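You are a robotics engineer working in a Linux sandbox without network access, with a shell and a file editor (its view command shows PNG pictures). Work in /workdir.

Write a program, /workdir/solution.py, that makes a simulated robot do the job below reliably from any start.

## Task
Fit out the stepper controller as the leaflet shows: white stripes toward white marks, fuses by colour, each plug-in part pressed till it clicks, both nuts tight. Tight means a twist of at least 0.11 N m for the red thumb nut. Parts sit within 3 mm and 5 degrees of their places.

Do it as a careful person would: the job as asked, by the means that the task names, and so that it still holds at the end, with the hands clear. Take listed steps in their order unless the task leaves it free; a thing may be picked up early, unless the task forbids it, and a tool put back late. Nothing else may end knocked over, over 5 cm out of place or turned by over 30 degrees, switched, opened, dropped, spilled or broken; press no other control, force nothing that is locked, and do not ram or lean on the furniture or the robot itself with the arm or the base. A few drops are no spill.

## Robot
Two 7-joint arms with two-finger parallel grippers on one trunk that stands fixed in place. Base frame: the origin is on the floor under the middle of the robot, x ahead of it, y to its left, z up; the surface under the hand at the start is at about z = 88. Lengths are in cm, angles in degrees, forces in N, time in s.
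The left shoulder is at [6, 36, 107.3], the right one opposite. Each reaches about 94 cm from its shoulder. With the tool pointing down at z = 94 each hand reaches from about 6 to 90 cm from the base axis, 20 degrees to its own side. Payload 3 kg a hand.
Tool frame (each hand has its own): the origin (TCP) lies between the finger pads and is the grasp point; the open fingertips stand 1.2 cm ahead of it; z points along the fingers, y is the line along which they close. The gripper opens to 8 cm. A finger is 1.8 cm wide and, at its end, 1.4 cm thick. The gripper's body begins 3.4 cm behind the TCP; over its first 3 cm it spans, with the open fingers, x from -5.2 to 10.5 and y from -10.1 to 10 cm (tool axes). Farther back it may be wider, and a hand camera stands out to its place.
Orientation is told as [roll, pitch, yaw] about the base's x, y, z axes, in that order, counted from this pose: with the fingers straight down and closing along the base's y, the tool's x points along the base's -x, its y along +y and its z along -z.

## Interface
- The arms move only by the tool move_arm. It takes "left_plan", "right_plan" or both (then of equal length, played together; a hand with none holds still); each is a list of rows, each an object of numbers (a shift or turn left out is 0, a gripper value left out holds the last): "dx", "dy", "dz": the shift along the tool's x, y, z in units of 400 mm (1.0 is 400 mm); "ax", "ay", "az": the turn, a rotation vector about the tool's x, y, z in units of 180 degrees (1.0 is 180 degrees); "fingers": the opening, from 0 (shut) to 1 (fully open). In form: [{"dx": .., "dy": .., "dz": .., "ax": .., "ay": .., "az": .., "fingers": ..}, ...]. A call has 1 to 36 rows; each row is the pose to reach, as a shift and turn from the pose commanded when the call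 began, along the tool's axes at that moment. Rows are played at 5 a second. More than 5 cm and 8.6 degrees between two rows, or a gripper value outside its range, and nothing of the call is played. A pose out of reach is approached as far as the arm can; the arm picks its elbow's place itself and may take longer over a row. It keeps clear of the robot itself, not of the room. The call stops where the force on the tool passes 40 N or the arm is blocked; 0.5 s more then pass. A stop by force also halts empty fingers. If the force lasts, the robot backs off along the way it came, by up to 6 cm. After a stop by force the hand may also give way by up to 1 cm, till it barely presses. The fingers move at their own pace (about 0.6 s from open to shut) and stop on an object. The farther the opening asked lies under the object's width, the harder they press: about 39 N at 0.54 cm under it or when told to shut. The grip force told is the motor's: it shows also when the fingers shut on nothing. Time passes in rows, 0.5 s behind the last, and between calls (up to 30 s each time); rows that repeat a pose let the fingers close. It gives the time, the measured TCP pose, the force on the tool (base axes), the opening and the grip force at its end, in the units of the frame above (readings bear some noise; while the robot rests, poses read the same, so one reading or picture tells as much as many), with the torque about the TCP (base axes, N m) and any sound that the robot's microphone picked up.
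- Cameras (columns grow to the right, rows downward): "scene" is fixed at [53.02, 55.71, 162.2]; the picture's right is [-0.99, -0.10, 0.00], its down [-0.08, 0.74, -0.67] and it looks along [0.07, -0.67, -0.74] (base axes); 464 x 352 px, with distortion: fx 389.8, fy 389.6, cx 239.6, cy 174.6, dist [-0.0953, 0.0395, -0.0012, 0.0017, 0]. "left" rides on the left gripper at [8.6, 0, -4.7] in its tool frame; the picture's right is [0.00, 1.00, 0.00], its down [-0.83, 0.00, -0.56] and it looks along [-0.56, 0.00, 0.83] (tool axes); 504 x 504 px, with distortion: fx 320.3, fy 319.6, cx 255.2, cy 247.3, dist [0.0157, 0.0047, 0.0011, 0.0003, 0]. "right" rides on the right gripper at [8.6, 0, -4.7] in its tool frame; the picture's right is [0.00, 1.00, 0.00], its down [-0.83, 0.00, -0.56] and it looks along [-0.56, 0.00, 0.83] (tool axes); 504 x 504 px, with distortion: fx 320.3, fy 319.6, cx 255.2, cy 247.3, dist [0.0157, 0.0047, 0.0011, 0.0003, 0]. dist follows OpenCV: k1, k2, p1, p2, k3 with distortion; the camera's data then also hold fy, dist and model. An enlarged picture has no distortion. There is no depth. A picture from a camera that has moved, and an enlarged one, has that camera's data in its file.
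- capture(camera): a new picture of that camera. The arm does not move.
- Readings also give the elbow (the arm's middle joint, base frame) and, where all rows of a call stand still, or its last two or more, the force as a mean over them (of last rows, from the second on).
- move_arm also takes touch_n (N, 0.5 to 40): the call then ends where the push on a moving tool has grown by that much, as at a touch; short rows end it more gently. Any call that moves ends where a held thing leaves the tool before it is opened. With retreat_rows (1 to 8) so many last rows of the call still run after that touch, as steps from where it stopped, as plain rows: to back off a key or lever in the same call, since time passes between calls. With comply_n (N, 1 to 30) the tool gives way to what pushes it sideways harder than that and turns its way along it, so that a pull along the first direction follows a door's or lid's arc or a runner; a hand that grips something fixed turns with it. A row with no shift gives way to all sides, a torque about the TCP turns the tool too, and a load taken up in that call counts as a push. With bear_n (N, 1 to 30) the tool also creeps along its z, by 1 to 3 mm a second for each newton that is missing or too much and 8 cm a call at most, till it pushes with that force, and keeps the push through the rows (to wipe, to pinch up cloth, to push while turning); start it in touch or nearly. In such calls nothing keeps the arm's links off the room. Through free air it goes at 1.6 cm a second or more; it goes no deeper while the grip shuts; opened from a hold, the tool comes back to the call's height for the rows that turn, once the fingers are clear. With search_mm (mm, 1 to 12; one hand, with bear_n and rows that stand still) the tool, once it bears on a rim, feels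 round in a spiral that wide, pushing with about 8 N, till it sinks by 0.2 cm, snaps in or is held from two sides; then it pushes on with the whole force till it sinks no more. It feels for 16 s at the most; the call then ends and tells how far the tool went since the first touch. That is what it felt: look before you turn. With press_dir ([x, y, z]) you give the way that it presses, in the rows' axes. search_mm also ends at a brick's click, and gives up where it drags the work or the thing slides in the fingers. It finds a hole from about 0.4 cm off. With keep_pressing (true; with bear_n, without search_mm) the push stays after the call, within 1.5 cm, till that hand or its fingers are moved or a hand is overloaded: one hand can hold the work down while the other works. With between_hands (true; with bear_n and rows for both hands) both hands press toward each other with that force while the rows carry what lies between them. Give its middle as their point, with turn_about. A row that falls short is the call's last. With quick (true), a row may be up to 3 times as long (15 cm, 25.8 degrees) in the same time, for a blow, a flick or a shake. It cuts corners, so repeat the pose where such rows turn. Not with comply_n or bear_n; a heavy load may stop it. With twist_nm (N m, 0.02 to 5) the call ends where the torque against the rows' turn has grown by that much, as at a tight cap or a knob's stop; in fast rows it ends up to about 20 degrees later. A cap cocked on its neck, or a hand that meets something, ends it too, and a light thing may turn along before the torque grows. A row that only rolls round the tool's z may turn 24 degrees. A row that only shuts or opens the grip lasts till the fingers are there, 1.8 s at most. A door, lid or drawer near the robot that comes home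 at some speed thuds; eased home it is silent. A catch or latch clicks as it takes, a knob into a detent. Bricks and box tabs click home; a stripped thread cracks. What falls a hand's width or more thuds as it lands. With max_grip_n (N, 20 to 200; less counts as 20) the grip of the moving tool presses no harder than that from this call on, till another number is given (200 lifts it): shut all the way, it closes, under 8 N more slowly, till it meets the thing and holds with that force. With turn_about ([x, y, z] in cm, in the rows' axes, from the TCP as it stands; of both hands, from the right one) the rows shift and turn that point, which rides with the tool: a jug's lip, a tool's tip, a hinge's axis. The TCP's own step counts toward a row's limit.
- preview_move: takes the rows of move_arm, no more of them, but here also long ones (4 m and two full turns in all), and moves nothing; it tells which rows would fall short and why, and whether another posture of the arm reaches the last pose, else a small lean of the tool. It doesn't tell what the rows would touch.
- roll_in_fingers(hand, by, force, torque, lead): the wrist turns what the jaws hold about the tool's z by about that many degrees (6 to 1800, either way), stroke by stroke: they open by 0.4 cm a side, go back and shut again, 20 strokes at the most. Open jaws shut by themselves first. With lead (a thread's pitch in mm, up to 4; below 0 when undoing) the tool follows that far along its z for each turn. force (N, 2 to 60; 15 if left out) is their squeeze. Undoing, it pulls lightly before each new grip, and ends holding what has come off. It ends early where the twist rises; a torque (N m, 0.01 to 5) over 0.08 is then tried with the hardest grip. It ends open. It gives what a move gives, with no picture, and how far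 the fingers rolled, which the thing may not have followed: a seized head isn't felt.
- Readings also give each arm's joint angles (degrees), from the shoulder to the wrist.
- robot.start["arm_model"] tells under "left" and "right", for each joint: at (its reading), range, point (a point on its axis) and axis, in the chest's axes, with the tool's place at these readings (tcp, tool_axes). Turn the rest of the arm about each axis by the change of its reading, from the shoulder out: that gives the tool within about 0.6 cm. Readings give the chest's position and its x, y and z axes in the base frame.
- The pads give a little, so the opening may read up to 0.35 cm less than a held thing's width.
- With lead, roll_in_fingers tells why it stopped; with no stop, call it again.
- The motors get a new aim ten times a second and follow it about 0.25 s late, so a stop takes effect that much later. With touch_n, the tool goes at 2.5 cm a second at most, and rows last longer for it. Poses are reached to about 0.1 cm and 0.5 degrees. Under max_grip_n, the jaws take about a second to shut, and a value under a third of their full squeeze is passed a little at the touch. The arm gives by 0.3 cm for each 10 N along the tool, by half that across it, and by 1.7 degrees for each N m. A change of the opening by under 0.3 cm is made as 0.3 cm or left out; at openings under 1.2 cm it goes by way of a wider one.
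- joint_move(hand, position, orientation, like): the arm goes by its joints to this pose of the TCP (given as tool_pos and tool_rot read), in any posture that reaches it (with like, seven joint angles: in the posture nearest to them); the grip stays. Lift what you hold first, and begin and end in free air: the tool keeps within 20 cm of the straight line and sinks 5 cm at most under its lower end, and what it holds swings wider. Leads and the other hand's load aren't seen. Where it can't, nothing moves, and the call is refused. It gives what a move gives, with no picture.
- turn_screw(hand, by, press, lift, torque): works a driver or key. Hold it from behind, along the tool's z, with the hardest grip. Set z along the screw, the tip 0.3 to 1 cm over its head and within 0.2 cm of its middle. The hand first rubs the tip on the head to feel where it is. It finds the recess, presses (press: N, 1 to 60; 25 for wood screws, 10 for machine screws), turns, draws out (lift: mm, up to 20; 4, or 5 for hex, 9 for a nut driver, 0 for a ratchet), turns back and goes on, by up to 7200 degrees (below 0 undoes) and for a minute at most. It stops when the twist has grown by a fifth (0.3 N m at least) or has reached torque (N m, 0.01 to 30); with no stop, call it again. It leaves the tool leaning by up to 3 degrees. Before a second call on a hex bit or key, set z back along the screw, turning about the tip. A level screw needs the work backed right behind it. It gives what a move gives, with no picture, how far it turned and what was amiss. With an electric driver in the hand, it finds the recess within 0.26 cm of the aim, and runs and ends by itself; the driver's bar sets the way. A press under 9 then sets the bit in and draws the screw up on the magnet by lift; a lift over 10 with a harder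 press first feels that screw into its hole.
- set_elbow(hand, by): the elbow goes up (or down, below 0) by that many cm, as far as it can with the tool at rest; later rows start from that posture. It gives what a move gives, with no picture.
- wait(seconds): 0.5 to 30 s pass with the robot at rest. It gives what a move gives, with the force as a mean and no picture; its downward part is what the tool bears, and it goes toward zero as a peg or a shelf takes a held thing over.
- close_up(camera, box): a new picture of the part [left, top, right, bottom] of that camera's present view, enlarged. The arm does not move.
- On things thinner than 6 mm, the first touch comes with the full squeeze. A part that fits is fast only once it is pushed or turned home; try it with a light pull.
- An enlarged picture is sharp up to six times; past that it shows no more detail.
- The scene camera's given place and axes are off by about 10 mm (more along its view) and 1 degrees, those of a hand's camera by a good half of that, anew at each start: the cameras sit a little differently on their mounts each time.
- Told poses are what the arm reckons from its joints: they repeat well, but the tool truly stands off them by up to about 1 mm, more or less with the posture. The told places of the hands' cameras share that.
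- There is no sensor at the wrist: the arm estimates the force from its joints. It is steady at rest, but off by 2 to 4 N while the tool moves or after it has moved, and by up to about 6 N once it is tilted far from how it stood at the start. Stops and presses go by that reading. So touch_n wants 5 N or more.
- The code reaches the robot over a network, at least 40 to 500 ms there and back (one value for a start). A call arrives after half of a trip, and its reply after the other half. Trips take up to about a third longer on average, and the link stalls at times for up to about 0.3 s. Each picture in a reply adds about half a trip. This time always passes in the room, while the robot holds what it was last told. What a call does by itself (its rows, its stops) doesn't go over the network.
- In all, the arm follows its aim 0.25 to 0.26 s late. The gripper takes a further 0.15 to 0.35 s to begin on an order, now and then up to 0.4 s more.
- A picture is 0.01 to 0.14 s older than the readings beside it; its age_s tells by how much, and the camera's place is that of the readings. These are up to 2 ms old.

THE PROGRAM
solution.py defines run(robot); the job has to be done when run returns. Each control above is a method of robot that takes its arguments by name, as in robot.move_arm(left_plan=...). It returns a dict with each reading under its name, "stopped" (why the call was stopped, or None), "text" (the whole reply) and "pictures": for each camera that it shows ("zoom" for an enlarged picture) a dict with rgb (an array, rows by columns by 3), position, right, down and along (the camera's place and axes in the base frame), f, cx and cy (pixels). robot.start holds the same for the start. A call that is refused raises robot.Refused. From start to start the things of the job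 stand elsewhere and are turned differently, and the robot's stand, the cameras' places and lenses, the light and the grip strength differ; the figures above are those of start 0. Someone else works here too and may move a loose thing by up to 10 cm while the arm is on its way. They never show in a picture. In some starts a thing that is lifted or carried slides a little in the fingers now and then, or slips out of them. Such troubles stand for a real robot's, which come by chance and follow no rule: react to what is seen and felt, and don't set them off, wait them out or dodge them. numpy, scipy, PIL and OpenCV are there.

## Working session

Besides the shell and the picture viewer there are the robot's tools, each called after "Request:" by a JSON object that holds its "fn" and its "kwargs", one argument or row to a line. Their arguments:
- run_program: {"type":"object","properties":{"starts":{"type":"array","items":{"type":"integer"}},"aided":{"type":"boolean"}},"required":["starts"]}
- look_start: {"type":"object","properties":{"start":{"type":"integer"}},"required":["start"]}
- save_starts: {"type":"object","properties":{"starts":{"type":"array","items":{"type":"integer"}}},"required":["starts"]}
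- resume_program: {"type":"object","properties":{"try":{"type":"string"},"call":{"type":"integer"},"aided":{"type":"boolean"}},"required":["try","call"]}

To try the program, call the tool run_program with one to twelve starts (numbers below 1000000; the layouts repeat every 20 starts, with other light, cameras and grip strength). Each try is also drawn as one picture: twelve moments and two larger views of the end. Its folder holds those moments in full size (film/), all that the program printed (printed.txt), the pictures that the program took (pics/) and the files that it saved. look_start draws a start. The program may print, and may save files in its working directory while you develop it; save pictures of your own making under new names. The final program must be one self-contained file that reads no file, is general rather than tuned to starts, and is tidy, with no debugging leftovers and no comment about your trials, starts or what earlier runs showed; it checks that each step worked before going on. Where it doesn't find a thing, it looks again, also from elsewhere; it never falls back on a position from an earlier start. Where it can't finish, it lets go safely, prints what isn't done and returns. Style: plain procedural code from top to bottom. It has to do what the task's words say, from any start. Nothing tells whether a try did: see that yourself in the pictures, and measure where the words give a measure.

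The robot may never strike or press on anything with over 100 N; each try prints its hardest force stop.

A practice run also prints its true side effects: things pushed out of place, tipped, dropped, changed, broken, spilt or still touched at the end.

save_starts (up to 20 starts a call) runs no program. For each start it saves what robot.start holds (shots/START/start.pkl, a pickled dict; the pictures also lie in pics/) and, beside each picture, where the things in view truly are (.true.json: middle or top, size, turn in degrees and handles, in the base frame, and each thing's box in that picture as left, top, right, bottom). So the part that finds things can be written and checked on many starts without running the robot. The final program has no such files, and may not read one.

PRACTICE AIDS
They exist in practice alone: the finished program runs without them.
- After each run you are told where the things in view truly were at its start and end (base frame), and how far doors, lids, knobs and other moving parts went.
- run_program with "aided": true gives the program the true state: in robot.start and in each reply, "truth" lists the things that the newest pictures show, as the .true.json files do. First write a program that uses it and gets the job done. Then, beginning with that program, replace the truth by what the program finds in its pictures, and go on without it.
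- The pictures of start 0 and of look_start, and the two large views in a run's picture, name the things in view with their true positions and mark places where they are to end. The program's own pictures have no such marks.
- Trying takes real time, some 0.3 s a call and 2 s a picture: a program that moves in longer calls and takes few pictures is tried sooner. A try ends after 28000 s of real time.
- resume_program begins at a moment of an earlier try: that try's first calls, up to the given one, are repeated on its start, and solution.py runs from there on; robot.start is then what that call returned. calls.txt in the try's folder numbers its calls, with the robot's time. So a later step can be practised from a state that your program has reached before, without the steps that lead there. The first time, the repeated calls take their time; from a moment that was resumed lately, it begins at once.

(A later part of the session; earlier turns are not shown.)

View /workdir/tmp/m.png

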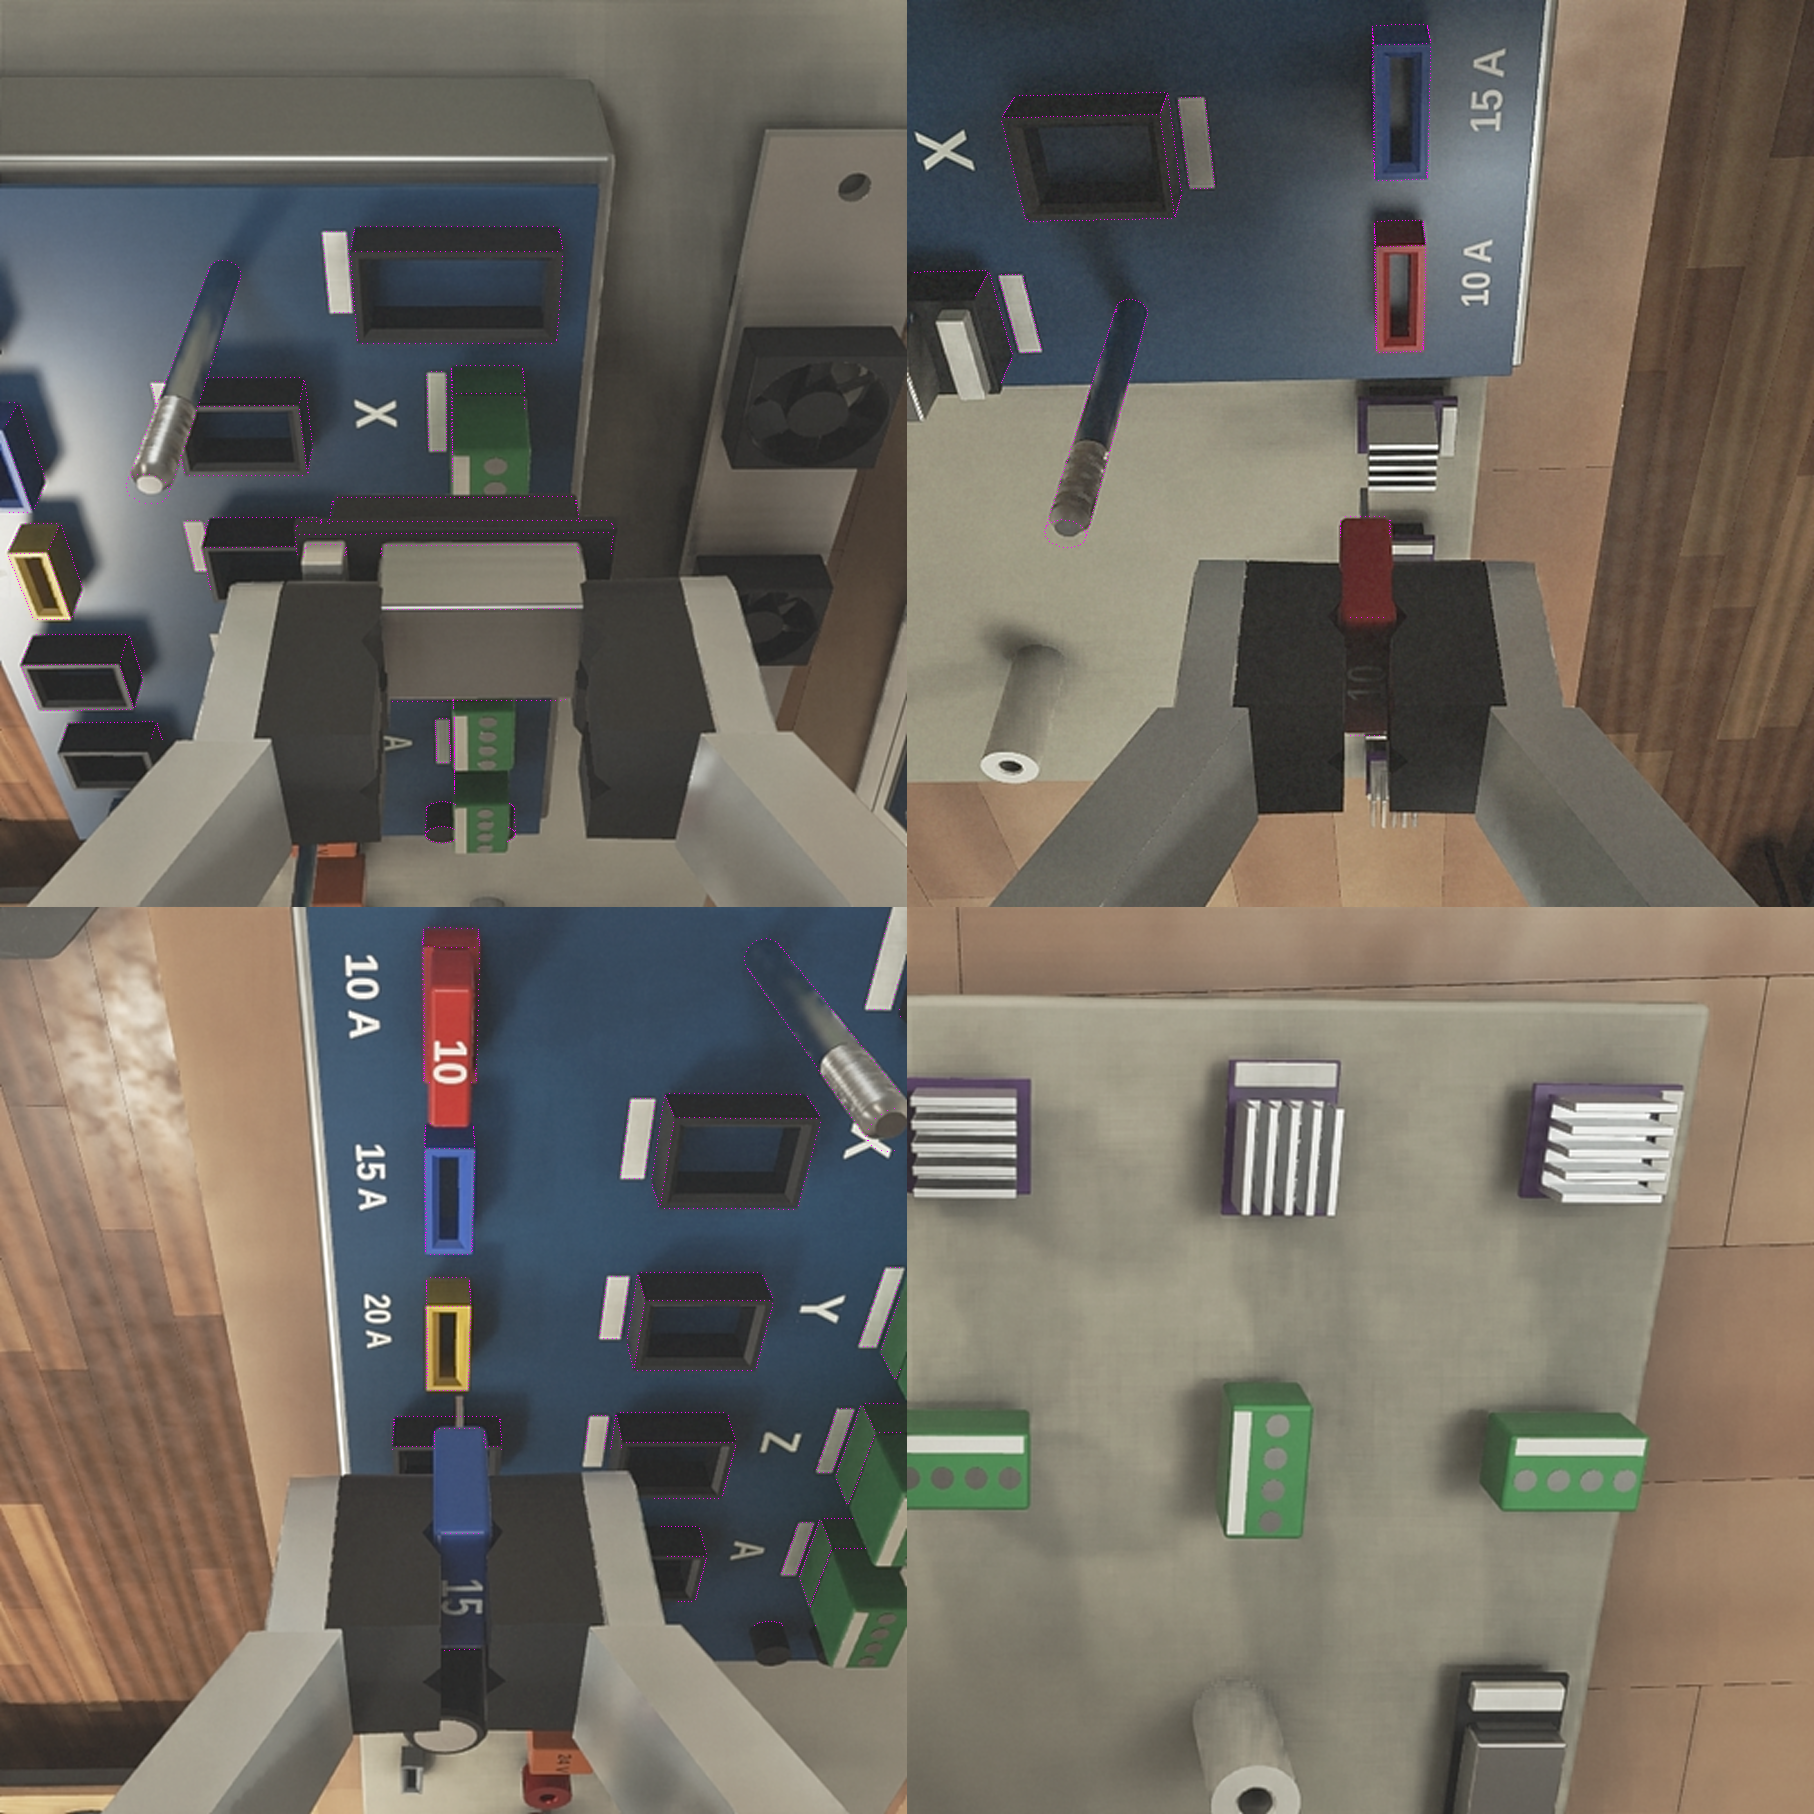

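```bash
cd /workdir && ls && cat build.sh && wc -l src/*.py && cat src/a_model.py
```

```text
__pycache__
build.sh
pics
runs
shots
solution.py
src
start0
tmp
#!/bin/bash
# ./build.sh [dev [extra.py]]
cd /workdir; cat src/[a-z]_*.py > solution.py
if [ "$1" = dev ]; then cat tmp/hooks.py >> solution.py; [ -n "$2" ] && cat $2 >> solution.py; fi
python3 -m py_compile solution.py
  131 src/a_model.py
  266 src/b_vision.py
  145 src/c_motion.py
   68 src/d_board.py
   88 src/e_search.py
  105 src/f_planning.py
  168 src/g_handling.py
   28 src/z_job.py
  999 total
"""Fits out the stepper controller in the order of its leaflet.

Lengths are in cm and poses are 4 x 4 matrices. The board's frame has its origin in the middle of the
circuit board's top, x along the rows of sockets and y from the fuses to the terminal blocks. A part's
frame has its origin under its foot, with the white stripe toward -y.
"""
from collections import namedtuple

import cv2
import numpy as np
from numpy.linalg import inv, norm
from scipy.optimize import least_squares
from scipy.spatial.transform import Rotation

# A solid is (x, y, width, depth, bottom, top, colour). Depth 0 makes it round, no height makes it a print.
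COLUMNS = (-5.1, -1.7, 1.7, 5.1)
STUDS = [(x, 0.3, 0.49, 0, 0, 4.5, None) for x in (-8, 8)]
SOCKETS = ([(x, 4.4, 2.08, 1.18, 0, 0.7, "green") for x in COLUMNS]
           + [(x, 0.3, 1.58, 2.08, 0, 0.7, None) for x in COLUMNS]
           + [(x, -3.9, 1.93, 0.72, 0, 0.7, None) for x in (-7.4, -4.4, -1.4)]
           + [(x, -3.9, 1.58, 1.98, 0, 0.7, None) for x in (1.8, 5.0)]
           + [(-8, 3.9, 1.68, 3.08, 0, 0.7, None)])
MARKS = ([(x, 3.55, 1.82, 0.32, 0, 0, "white") for x in COLUMNS]
         + [(x, -1.05, 1.42, 0.37, 0, 0, "white") for x in COLUMNS]
         + [(-8, 2.05, 1.52, 0.37, 0, 0, "white")])
BOARD = (MARKS + SOCKETS + STUDS + [(8.2, y, 0.8, 0, 0, 0.6, None) for y in (3.5, 4.9)]
         + [(8.1, -3.9, 1.29, 1.29, 0, 0.68, None), (8.1, -3.9, 0.6, 0, 0.68, 1.75, None)])
HOUSING = [(0, 0, 19.6, 12.4, -3.75, 0, None)]
TRAY_X, TRAY_Y, TRAY_Z, TABLE_Z = 28.7, (-6.45, 13.0), -3.75, -6.15
TRAY = [(0, sum(TRAY_Y) / 2, 2 * TRAY_X, TRAY_Y[1] - TRAY_Y[0], TABLE_Z, TRAY_Z, None)]
HUES = {"red": 0, "orange": 23, "yellow": 50, "green": 133, "board": 213, "blue": 225, "purple": 265}

SHAPES = {
    "terminal block": [(0, 0, 1.6, 0.7, 0, 0.6, None), (0, 0, 2.07, 1.14, 0.6, 1.9, "green"),
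                       (0, -0.44, 1.91, 0.25, 1.9, 1.9, "white")]
                      + [(x, 0.08, 0.345, 0, 1.9, 1.9, None) for x in (-0.75, -0.25, 0.25, 0.75)],
    "driver": [(0, 0, 1.08, 1.58, 0, 0.6, None), (0, 0, 1.55, 2.1, 0.6, 0.76, "purple"),
               (0, 0.155, 1.3, 1.4, 0.76, 0.95, None), (0, -0.87, 1.4, 0.3, 0.76, 0.9, "white")]
              + [(x * 0.295, 0.155, 0.12, 1.4, 0.95, 1.95, None) for x in range(-2, 3)],
    "module": [(0, 0, 1.2, 2.6, 0, 0.6, None), (0, 0, 1.8, 3.15, 0.6, 0.76, "dark"),
               (0, 0.25, 1.46, 1.96, 0.76, 1.52, None), (0, -1.28, 1.5, 0.4, 0.76, 1.0, "white")],
    "knob": [(0, 0, 1.8, 0, 0, 1.5, "dark"), (0, 0, 1.59, 0, 1.6, 1.6, None), (0, 0, 1.31, 0, 1.6, 1.6, None)],
    "relay": [(0, 0, 1.1, 1.5, 0, 0.6, None), (0, 0, 1.55, 1.95, 0.6, 2.14, "orange")],
    "pillar": [(0, 0, 1.4, 0, 0, 3.0, "pale"), (0, 0, 0.65, 0, 3.0, 3.0, None)],
    "nut": [(0, 0, 1.2, 0, 0, 0.3, None), (0, 0, 1.6, 0, 0.3, 1.2, "red"), (0, 0, 0.64, 0, 1.2, 1.2, None)],
    "bridge": [(0, 0, 18, 3.41, 0, 0.3, None)]
              + [(x, 0, 2.99, 2.99, 0.3, 1.28, "dark") for x in (-3.4, 3.4)]
              + [(x, 0, 2.78, 0, 1.28, 1.28, None) for x in (-3.4, 3.4)]
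              + [(x, 0, 0.58, 0, 0.3, 0.3, None) for x in (-8, 8)],
}
for shade in ("red", "blue", "yellow"):
    SHAPES[shade + " fuse"] = [(0, 0, 1.89, 0.5, 0.6, 1.8, shade)]

# colour, area: the patch that a part shows from above. period: the turn after which it looks the same, 0 if round.
# rest: its foot's height on the tray. entry: how far above its seat it first meets the board's counterpart.
# hold: where the fingertips go (x, y, z). widths: what the jaws span along its y and its x.
Part = namedtuple("Part", "colour area period rest entry hold widths")
PARTS = {
    "terminal block": Part("green", (0.6, 7), 360, 0, 0.65, (0, 0, 1.0), (1.15, 2.07)),
    "driver": Part("purple", (0.05, 5), 360, 0, 0.65, (0, 0.155, 1.1), (1.4, 1.3)),
    "relay": Part("orange", (1.5, 10), 180, 0, 0.65, (0, 0, 1.1), (1.95, 1.55)),
    "nut": Part("red", (0.6, 6), 0, 0, 1.3, (0, 0, 0.4), (1.6, 1.6)),
    "red fuse": Part("red", (0.3, 5), 180, 0.07, 0.65, (0, 0, 0.9), (0.5, 1.89)),
    "blue fuse": Part("blue", (0.3, 5), 180, 0.07, 0.65, (0, 0, 0.9), (0.5, 1.89)),
    "yellow fuse": Part("yellow", (0.3, 5), 180, 0.07, 0.65, (0, 0, 0.9), (0.5, 1.89)),
    "pillar": Part("dark", (0.03, 0.7), 0, 0, 4.6, (0, 0, 1.8), (1.4, 1.4)),
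    "knob": Part("dark", (0.6, 9), 0, 0, 1.2, (0, 0, 0.6), (1.8, 1.8)),
    "module": Part("dark", (0.3, 12), 360, 0, 0.65, (0, 0.25, 1.1), (1.96, 1.46)),
    "bridge": Part("dark", (4, 25), 180, 0.8, 1.6, (3.4, 0, 0.55), (3.0, 3.0)),
}

# The leaflet's steps: each part with its seat (x, y, z) on the board.
STEPS = ([("terminal block", (x, 4.4, 0.1)) for x in COLUMNS[::-1]]
         + [("knob", (8.1, -3.9, 0.72)), ("module", (-8, 3.9, 0.1))]
         + [("driver", (x, 0.3, 0.1)) for x in COLUMNS[::-1]]
         + [("red fuse", (-7.4, -3.9, 0.1)), ("blue fuse", (-4.4, -3.9, 0.1)), ("yellow fuse", (-1.4, -3.9, 0.1))]
         + [("relay", (x, -3.9, 0.1)) for x in (1.8, 5.0)]
         + [("pillar", (x, 0.3, 0)) for x in (8, -8)]
         + [("bridge", (0, 0.3, 3.0))]
         + [("nut", (x, 0.3, 3.3)) for x in (-8, 8)])

SHOULDERS = {"left": np.array([6.0, 36.0, 107.3]), "right": np.array([6.0, -36.0, 107.3])}
SIDE = {"left": 1, "right": -1}
DOWN = np.diag([-1.0, 1.0, -1.0, 1.0])
MOUNT = np.array([[0, -0.8268, -0.5625, 8.56], [1, 0, 0, 0], [0, -0.5625, 0.8268, -4.7], [0, 0, 0, 1]])
TIP = 1.2
ARM_REACH = 70.9

state = {}


class Failed(Exception):
    """A step did not work out."""


# ---------------------------------------------------------------- poses

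def flat(x=0.0, y=0.0, z=0.0, yaw=0.0):
    """A shift with a turn about z, in degrees."""
    return nudge([x, y, z, 0, 0, yaw])


def nudge(vector):
    """The pose of a shift and a rotation vector in degrees."""
    pose = np.eye(4)
    pose[:3, :3] = Rotation.from_rotvec(vector[3:6], degrees=True).as_matrix()
    pose[:3, 3] = vector[:3]
    return pose


def unfold(pose):
    """The shift and the rotation vector of a pose."""
    return np.r_[pose[:3, 3], Rotation.from_matrix(pose[:3, :3]).as_rotvec(degrees=True)]


def carry(pose, points):
    return np.asarray(points, float) @ pose[:3, :3].T + pose[:3, 3]


def raised(pose, height):
    return flat(z=height) @ pose


def yaw_of(pose):
    return np.degrees(np.arctan2(-pose[0, 1], pose[1, 1]))


def wrapped(angle, period=360):
    return (angle + period / 2) % period - period / 2
```

```bash
cd /workdir && cat src/b_vision.py src/c_motion.py
```

```text
# ---------------------------------------------------------------- matching shapes to pictures

def told_camera(picture):
    u, _, vt = np.linalg.svd(np.stack([picture["right"], picture["down"], picture["along"]], 1))
    pose = np.eye(4)
    pose[:3, :3], pose[:3, 3] = u @ vt, picture["position"]
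    return pose


def make_view(picture, mount_error):
    rgb = np.asarray(picture["rgb"], np.float32)
    told = told_camera(picture)
    return {"told": told, "camera": told @ mount_error, "f": picture["f"], "rgb": rgb,
            "centre": np.array([picture["cx"], picture["cy"]]), "size": np.array(rgb.shape[1::-1]),
            "tones": cv2.GaussianBlur(np.log(rgb + 40) * 100, (0, 0), 1.0), "maps": {}}


def project(view, points):
    seen = carry(inv(view["camera"]), points)
    return seen[..., :2] / np.maximum(seen[..., 2:], 0.5) * view["f"] + view["centre"]


def in_picture(view, pixels):
    return ((pixels > 3) & (pixels < view["size"] - 4)).all(-1)


def pixels_per_cm(view, pose):
    return view["f"] / max(carry(inv(view["camera"]), pose[:3, 3])[2], 5)


def sample(image, pixels):
    pixels = pixels.astype(np.float32)
    return cv2.remap(image, pixels[..., 0], pixels[..., 1], cv2.INTER_LINEAR)


def hidden(points, eye, solids):
    """Which points lie behind or inside the solids, as seen from the eye."""
    skin = 0.015
    ray = eye - points
    ray = np.where(abs(ray) < 1e-9, 1e-9, ray)
    behind = np.zeros(len(points), bool)
    for x, y, width, depth, bottom, top, _ in solids:
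        if top == bottom:
            continue
        ends = (np.array([[bottom + skin], [top - skin]]) - points[:, 2]) / ray[:, 2]
        enter, leave = np.maximum(ends.min(0), 0), np.minimum(ends.max(0), 1)
        start = points[:, :2] - [x, y]
        if depth:
            half = np.array([width, depth]) / 2 - skin
            ends = np.stack([-half - start, half - start]) / ray[:, :2]
            first, last = ends.min(0).max(1), ends.max(0).min(1)
        else:
            a, b = (ray[:, :2] ** 2).sum(1), (start * ray[:, :2]).sum(1)
            root = np.sqrt(np.maximum(b * b - a * ((start ** 2).sum(1) - (width / 2 - skin) ** 2), 0))
            first, last = (-b - root) / a, (-b + root) / a
        behind |= np.maximum(enter, first) < np.minimum(leave, last)
    return behind


def visible(view, solids, pose, points, blockers):
    eye = view["camera"][:3, 3]
    world = carry(pose, points)
    keep = in_picture(view, project(view, world))
    for place, others in [(pose, solids), *blockers]:
        back = inv(place)
        keep[keep] = ~hidden(carry(back, world[keep]), carry(back, eye), others)
    return keep


def outline(view, solids, pose, gap, blockers=()):
    """Points along the edges of a shape that are in sight, and the edges' directions, in its frame."""
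    eye = carry(inv(pose), view["camera"][:3, 3])
    points, ways, lines = [], [], []
    for x, y, width, depth, bottom, top, _ in solids:
        if depth:
            corners = np.array([[-1, -1], [1, -1], [1, 1], [-1, 1]]) * [width / 2, depth / 2] + [x, y]
            lines += [((*corners[k - 1], z), (*corners[k], z)) for z in {bottom, top} for k in range(4)]
        else:
            angle = np.linspace(0, 2 * np.pi, int(np.pi * width / gap) + 3, endpoint=False)
            for z in {bottom, top}:
                points.append(np.c_[np.cos(angle), np.sin(angle), 0 * angle] * width / 2 + [x, y, z])
                ways.append(np.c_[-np.sin(angle), np.cos(angle), 0 * angle])
            spread = np.arccos(min(1, width / 2 / np.hypot(eye[0] - x, eye[1] - y)))
            angle = np.arctan2(eye[1] - y, eye[0] - x) + np.array([spread, -spread])
            corners = np.c_[np.cos(angle), np.sin(angle)] * width / 2 + [x, y]
        if top > bottom:
            lines += [((*corner, bottom), (*corner, top)) for corner in corners]
    for start, end in np.array(lines).reshape(-1, 2, 3):
        length = norm(end - start)
        count = max(2, round(length / gap))
        points.append(start + np.arange(1, count)[:, None] / count * (end - start))
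        ways.append(np.tile((end - start) / length, (count - 1, 1)))
    points, ways = np.vstack(points), np.vstack(ways)
    keep = visible(view, solids, pose, points, blockers)
    return points[keep], ways[keep]


def paintwork(view, solids, pose, blockers=()):
    """For each colour of a shape, points of that colour that are in sight, in its frame."""
    spots = {}
    spread = np.random.default_rng(0).uniform(-0.42, 0.42, (120, 3))
    for x, y, width, depth, bottom, top, colour in solids:
        if colour is None:
            continue
        unit = spread.copy()
        if top == bottom:
            unit = unit[:30]
        elif depth:
            face = np.arange(len(unit)) % 3
            unit[np.arange(len(unit)), face] = np.copysign(0.5, unit[np.arange(len(unit)), face])
        else:
            unit[:, :2] *= np.where(np.arange(len(unit)) % 2, 0.5, 0.45)[:, None] / norm(unit[:, :2], axis=1)[:, None]
            unit[::2, 2] = np.copysign(0.5, unit[::2, 2])
        points = unit * [width, depth or width, top - bottom] + [x, y, (top + bottom) / 2]
        spots.setdefault(colour, []).append(points)
    spots = {colour: np.vstack(points) for colour, points in spots.items()}
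    return {colour: points[visible(view, solids, pose, points, blockers)] for colour, points in spots.items()}


def colour_map(view, colour):
    """How well each pixel suits a colour, from 0 to 1."""
    if colour not in view["maps"]:
        hue, richness, light = cv2.split(cv2.cvtColor(cv2.GaussianBlur(view["rgb"], (0, 0), 0.8), cv2.COLOR_RGB2HSV))
        if colour in HUES:
            suits = np.exp(-0.5 * (wrapped(hue - HUES[colour]) / 14) ** 2) * np.clip(richness * 5 - 1, 0, 1)
        else:
            small = cv2.resize(light, (63, 63), interpolation=cv2.INTER_AREA).astype(np.uint8)
            ratio = light / (cv2.resize(cv2.medianBlur(small, 31), light.shape[::-1]) + 1.0)
            low, high = {"dark": (0.75, 0.5), "white": (1.0, 1.3), "pale": (0.55, 0.95)}[colour]
            suits = np.clip((ratio - low) / (high - low), 0, 1)
            if colour != "dark":
                suits = suits * np.clip(3 - richness * 9, 0, 1)
        view["maps"][colour] = suits.astype(np.float32)
    return view["maps"][colour]


def edge_map(view, blur):
    """The picture's edges as vectors of twice their angle, spread over so many pixels."""
    blur = max(1.0, round(blur * 2) / 2)
    if blur not in view["maps"]:
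        gx, gy = (cv2.Sobel(view["tones"], cv2.CV_32F, *order) / 8 for order in ((1, 0), (0, 1)))
        doubled = np.dstack([(gx * gx - gy * gy).mean(2), 2 * (gx * gy).mean(2)])
        power = norm(doubled, axis=2) + 1e-6
        floor = max(0.7, 3 * np.sqrt(np.median(power)))
        ridge = cv2.Canny((gx * 50).astype(np.int16), (gy * 50).astype(np.int16), 35 * floor, 60 * floor,
                          L2gradient=True) > 0
        field = doubled * (ridge / (power + floor ** 2))[..., None]
        field = cv2.GaussianBlur(field.astype(np.float32), (0, 0), blur) * blur * 2.5
        view["maps"][blur] = field / np.maximum(norm(field, axis=2, keepdims=True), 1)
    return view["maps"][blur]


def edge_normals(view, pose, points, ways):
    pixels = project(view, carry(pose, points))
    along = project(view, carry(pose, points + 0.01 * ways)) - pixels
    return pixels, along[:, ::-1] * [-1, 1] / (norm(along, axis=1, keepdims=True) + 1e-9)


def moved(pose, anchor, change):
    """The pose after a shift and turn that are told in the anchor's frame."""
    return anchor @ nudge(change) @ inv(anchor) @ pose


def scores(view, solids, pose, anchor, changes, blur, blockers=()):
    """How well the shape's edges and its colours suit the picture after each of these small changes."""
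    points, ways = outline(view, solids, pose, max(0.12, blur * 2) * (1.5 if len(solids) > 12 else 1), blockers)
    if len(points) < 15:
        return np.zeros((2, len(changes)))
    tweaked = [moved(pose, anchor, step) for step in np.eye(6) * 0.1]

    def shifted(spots):
        pixels = project(view, carry(pose, spots))
        slopes = np.stack([project(view, carry(other, spots)) - pixels for other in tweaked]) * 10
        return pixels.astype(np.float32) + np.tensordot(changes.astype(np.float32), slopes.astype(np.float32), 1)

    nx, ny = edge_normals(view, pose, points, ways)[1].T
    found = sample(edge_map(view, blur * pixels_per_cm(view, pose)), shifted(points))
    edges = (found[..., 0] @ (nx * nx - ny * ny) + found[..., 1] @ (2 * nx * ny)) / len(points)
    colours, weights = [np.zeros(len(changes))], [1e-6]
    for colour, spots in paintwork(view, solids, pose, blockers).items():
        if len(spots):
            colours.append(sample(colour_map(view, colour), shifted(spots[::1 + len(spots) // 60])).mean(1))
            weights.append(min(len(spots), 20))
    return np.array([edges, np.average(colours, 0, weights)])


def merit(view, solids, pose, blockers=()):
    """How well a shape at this pose suits the picture, up to 1."""
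    edges, colours = scores(view, solids, pose, pose, np.zeros((1, 6)), 0.035, blockers)[:, 0]
    return max(edges, 0) * (0.3 + 0.7 * colours)


def nearest_edges(view, pose, points, ways, reach):
    """For each point the best edge within so many pixels: its place, the way across it, and a weight."""
    pixels, normals = edge_normals(view, pose, points, ways)
    steps = np.arange(-reach - 1.5, reach + 1.6, 0.5)
    line = pixels[:, None] + steps[:, None] * normals[:, None]
    tones = sample(view["tones"], line)
    slope = norm(tones[:, 2:] - tones[:, :-2], axis=2)
    before, middle, after, steps = slope[:, :-2], slope[:, 1:-1], slope[:, 2:], steps[2:-2]
    peaks = np.where((middle >= after) & (middle > before) & in_picture(view, line[:, 2:-2]), middle, 0)
    best = (np.arange(len(points)), (np.sqrt(peaks) * np.exp(-1.4 * (steps / reach) ** 2)).argmax(1))
    offset = steps[best[1]] + np.clip(0.25 * (before - after)[best]
                                      / np.minimum((before - 2 * middle + after)[best], -1e-6), -0.5, 0.5)
    return pixels + offset[:, None] * normals, normals, np.clip((peaks[best] - 1.5) / 5, 0, 1)


def fit(view, solids, pose, doubt, blockers=(), anchor=None, expected=None):
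    """Moves a pose, by a millimetre or so, till the shape's edges lie on the picture's.

    doubt tells how far it may be from the expected pose along and about each axis of the anchor.
    """
    scale = pixels_per_cm(view, pose)
    anchor = flat(*pose[:3, 3]) if anchor is None else anchor
    expected = pose if expected is None else expected
    doubt = np.maximum(doubt, 1e-3)
    change = unfold(inv(anchor) @ pose @ inv(expected) @ anchor)
    for reach in (0.08, 0.06, 0.04, 0.04):
        points, ways = outline(view, solids, pose, 0.15 if len(solids) > 12 else 0.08, blockers)
        if len(points) < 15:
            break
        reach = max(2.0, reach * scale)
        targets, normals, weights = nearest_edges(view, pose, points, ways, reach)
        weights = weights / (0.012 * scale) * np.sqrt((2 * len(solids) + 20) / len(points))

        def misses(vector):
            across = ((project(view, carry(moved(expected, anchor, vector), points)) - targets) * normals).sum(1)
            soft = reach / 3 * np.sign(across) * np.sqrt(np.log1p((3 * across / reach) ** 2))
            return np.r_[soft * weights, vector / doubt]

        change = least_squares(misses, change, x_scale=doubt, max_nfev=10).x
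        pose = moved(expected, anchor, change)
    return pose


def climb(view, solids, pose, spread, blockers=(), anchor=None):
    """Tries ever smaller random changes of a pose and keeps those that suit the picture best."""
    chance = np.random.default_rng(1)
    for blur, share in ((0.08, 1.0), (0.06, 0.6), (0.04, 0.35), (0.03, 0.15)):
        about = flat(*pose[:3, 3]) if anchor is None else anchor
        changes = np.r_[np.zeros((1, 6)), chance.normal(size=(1200, 6)) * spread * share]
        score = [1, 0.5] @ scores(view, solids, pose, about, changes, blur, blockers)
        pose = moved(pose, about, changes[score.argmax()])
    return pose


def slide(view, solids, guesses, span, step=0.1, blockers=()):
    """Slides each guess over a level square and gives (score, pose) where they suit best, best first."""
    line = np.arange(-span, span + step / 2, step)
    changes = np.array([(x, y, 0, 0, 0, 0) for x in line for y in line])
    rough = []
    for guess in guesses:
        score = [1, 0.5] @ scores(view, solids, guess, flat(*guess[:3, 3]), changes, 0.8 * step, blockers)
        rough.append((score.max(), nudge(changes[score.argmax()]) @ guess))
    return sorted(rough, key=lambda item: -item[0])


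def refine(view, solids, poses, spread, blockers=()):
    """Fits each of the rough poses and gives the best as (merit, pose)."""
    found = []
    for pose in poses:
        pose = fit(view, solids, climb(view, solids, pose, spread, blockers), 2 * np.array(spread), blockers)
        found.append((merit(view, solids, pose, blockers), pose))
    return max(found, key=lambda item: item[0])


# ---------------------------------------------------------------- moving and looking

def call(control, **arguments):
    state["reply"] = getattr(state["robot"], control)(**arguments)
    return state["reply"]


def reading(hand):
    pose = np.eye(4)
    pose[:3, :3] = Rotation.from_euler("xyz", state["reply"][hand + "_tool_rot"], degrees=True).as_matrix()
    pose[:3, 3] = state["reply"][hand + "_tool_pos"]
    return pose @ DOWN


def measured(hand):
    """The tool's pose as read, less the offset that the reading had at the last picture."""
    return reading(hand) @ state[hand]["offset"]


def heard(sound):
    return any(line.startswith("heard") and sound in line for line in state["reply"]["text"].splitlines())


def opening(hand):
    return state["reply"][hand + "_gripper_width"]


def aim(hand):
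    return state[hand]["aim"]


def tray_of(hand):
    """The tray's frame as this hand sees it: the pose that the board had at first."""
    return state[hand]["tray"]


def board_of(hand):
    return tray_of(hand) @ state["drift"]


def other(hand):
    return "left" if hand == "right" else "right"


def wrist_turn(hand, pose):
    """The tool's heading, counted within the turn that this wrist can make."""
    middle = -65 * SIDE[hand]
    return middle + wrapped(yaw_of(pose) - middle)


def stretch(hand, pose):
    """How far the wrist lies from the shoulder."""
    axis = pose[:3, 2]
    away = pose[:3, 3] - 20.7 * axis - SHOULDERS[hand]
    return np.hypot(away @ axis, norm(np.cross(away, axis)) - 8.8)


def reachable(hand, pose):
    return stretch(hand, pose) <= ARM_REACH and abs(wrist_turn(hand, pose) + 65 * SIDE[hand]) <= 135


def drawn_in(hand, pose):
    """The pose, shifted toward the shoulder as far as the arm's length needs."""
    toward = SHOULDERS[hand][:2] - pose[:2, 3]
    while stretch(hand, pose) > ARM_REACH:
        pose = flat(*(0.2 * toward / norm(toward))) @ pose
    return pose


def between(hand, start, end, pace):
    """Poses that lead from start to end, a row apart."""
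    first, last = wrist_turn(hand, start), wrist_turn(hand, end)
    lean = unfold(inv(flat(yaw=-first) @ start) @ flat(yaw=-last) @ end) * [0, 0, 0, 1, 1, 1]
    shift = end[:3, 3] - start[:3, 3]
    count = int(max(norm(shift) / pace, (abs(last - first) + norm(lean)) / 8)) + 1
    poses = []
    for share in np.arange(1, count + 1) / count:
        pose = flat(yaw=share * (last - first)) @ start @ nudge(share * lean)
        pose[:3, 3] = start[:3, 3] + share * shift
        poses.append(pose)
    return poses


def move(hand, waypoints, fingers=None, pace=4.0, **options):
    """Leads the tool through the waypoints and lets it come to rest. Tells whether it got to the last one."""
    poses = [aim(hand)]
    for waypoint in waypoints:
        poses += between(hand, poses[-1], waypoint, pace)
    poses += [poses[-1]] * (0 if "bear_n" in options else 3)
    for first in range(1, len(poses), 36):
        rows = []
        for pose in poses[first:first + 36]:
            change = unfold(inv(aim(hand)) @ pose) / [40, 40, 40, 180, 180, 180]
            rows.append(dict(zip(("dx", "dy", "dz", "ax", "ay", "az"), change.tolist())))
            if fingers is not None:
                rows[-1]["fingers"] = float(np.clip(fingers / 8, 0, 1))
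        reply = call("move_arm", **{hand + "_plan": rows}, **options)
        miss = unfold(inv(pose) @ measured(hand))
        if reply["stopped"] or norm(miss[:3]) > 0.6 or norm(miss[3:]) > 3 or "bear_n" in options:
            state[hand]["aim"] = measured(hand)
            return False
        state[hand]["aim"] = pose
    return True


def grip(hand, width, **options):
    move(hand, [aim(hand)], width, **options)
    return opening(hand)


def travel(hand, goal, fingers=None, hanging=TIP, pace=4.0):
    """Goes up, across and down, with what hangs so far under the tool's point above the studs."""
    clear = tray_of(hand)[2, 3] + 5.2 + hanging
    ends = [drawn_in(hand, raised(pose, max(0, clear - pose[2, 3]))) for pose in (aim(hand), goal)]
    if not move(hand, [*ends, goal], fingers, pace):
        raise Failed(f"the {hand} hand did not get where it was sent")


def park(hand):
    """Takes a hand out of the other's way."""
    rest = flat(36, 46 * SIDE[hand], 116, -45 * SIDE[hand]) @ DOWN
    if norm(aim(hand)[:3, 3] - rest[:3, 3]) > 3:
        move(hand, [drawn_in(hand, raised(aim(hand), max(0, 106 - aim(hand)[2, 3]))), rest])


def camera_pose(heading, lean, target, distance):
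    """The tool pose whose camera looks at the target from this far."""
    pose = flat(yaw=heading) @ nudge([0, 0, 0, *lean, 0]) @ DOWN
    pose[:3, 3] = target - carry(pose @ MOUNT, [0, 0, distance])
    return pose


def look(hand, target, half):
    """An enlarged picture of what lies within half cm of the target."""
    lens = state["robot"].start["pictures"][hand]
    seen = carry(inv(aim(hand) @ MOUNT @ state[hand]["mount"]), target)
    size = np.clip(half * lens["f"] / seen[2], 42, 250)
    middle = np.clip(seen[:2] / seen[2] * lens["f"] + [lens["cx"], lens["cy"]], size, 503 - size)
    box = np.r_[middle - size, middle + size].round().astype(int).tolist()
    view = make_view(state["robot"].close_up(camera=hand, box=box)["pictures"]["zoom"], state[hand]["mount"])
    view["tool"] = state[hand]["aim"] = view["told"] @ inv(MOUNT)
    state[hand]["offset"] = inv(reading(hand)) @ view["tool"]
    return view
```

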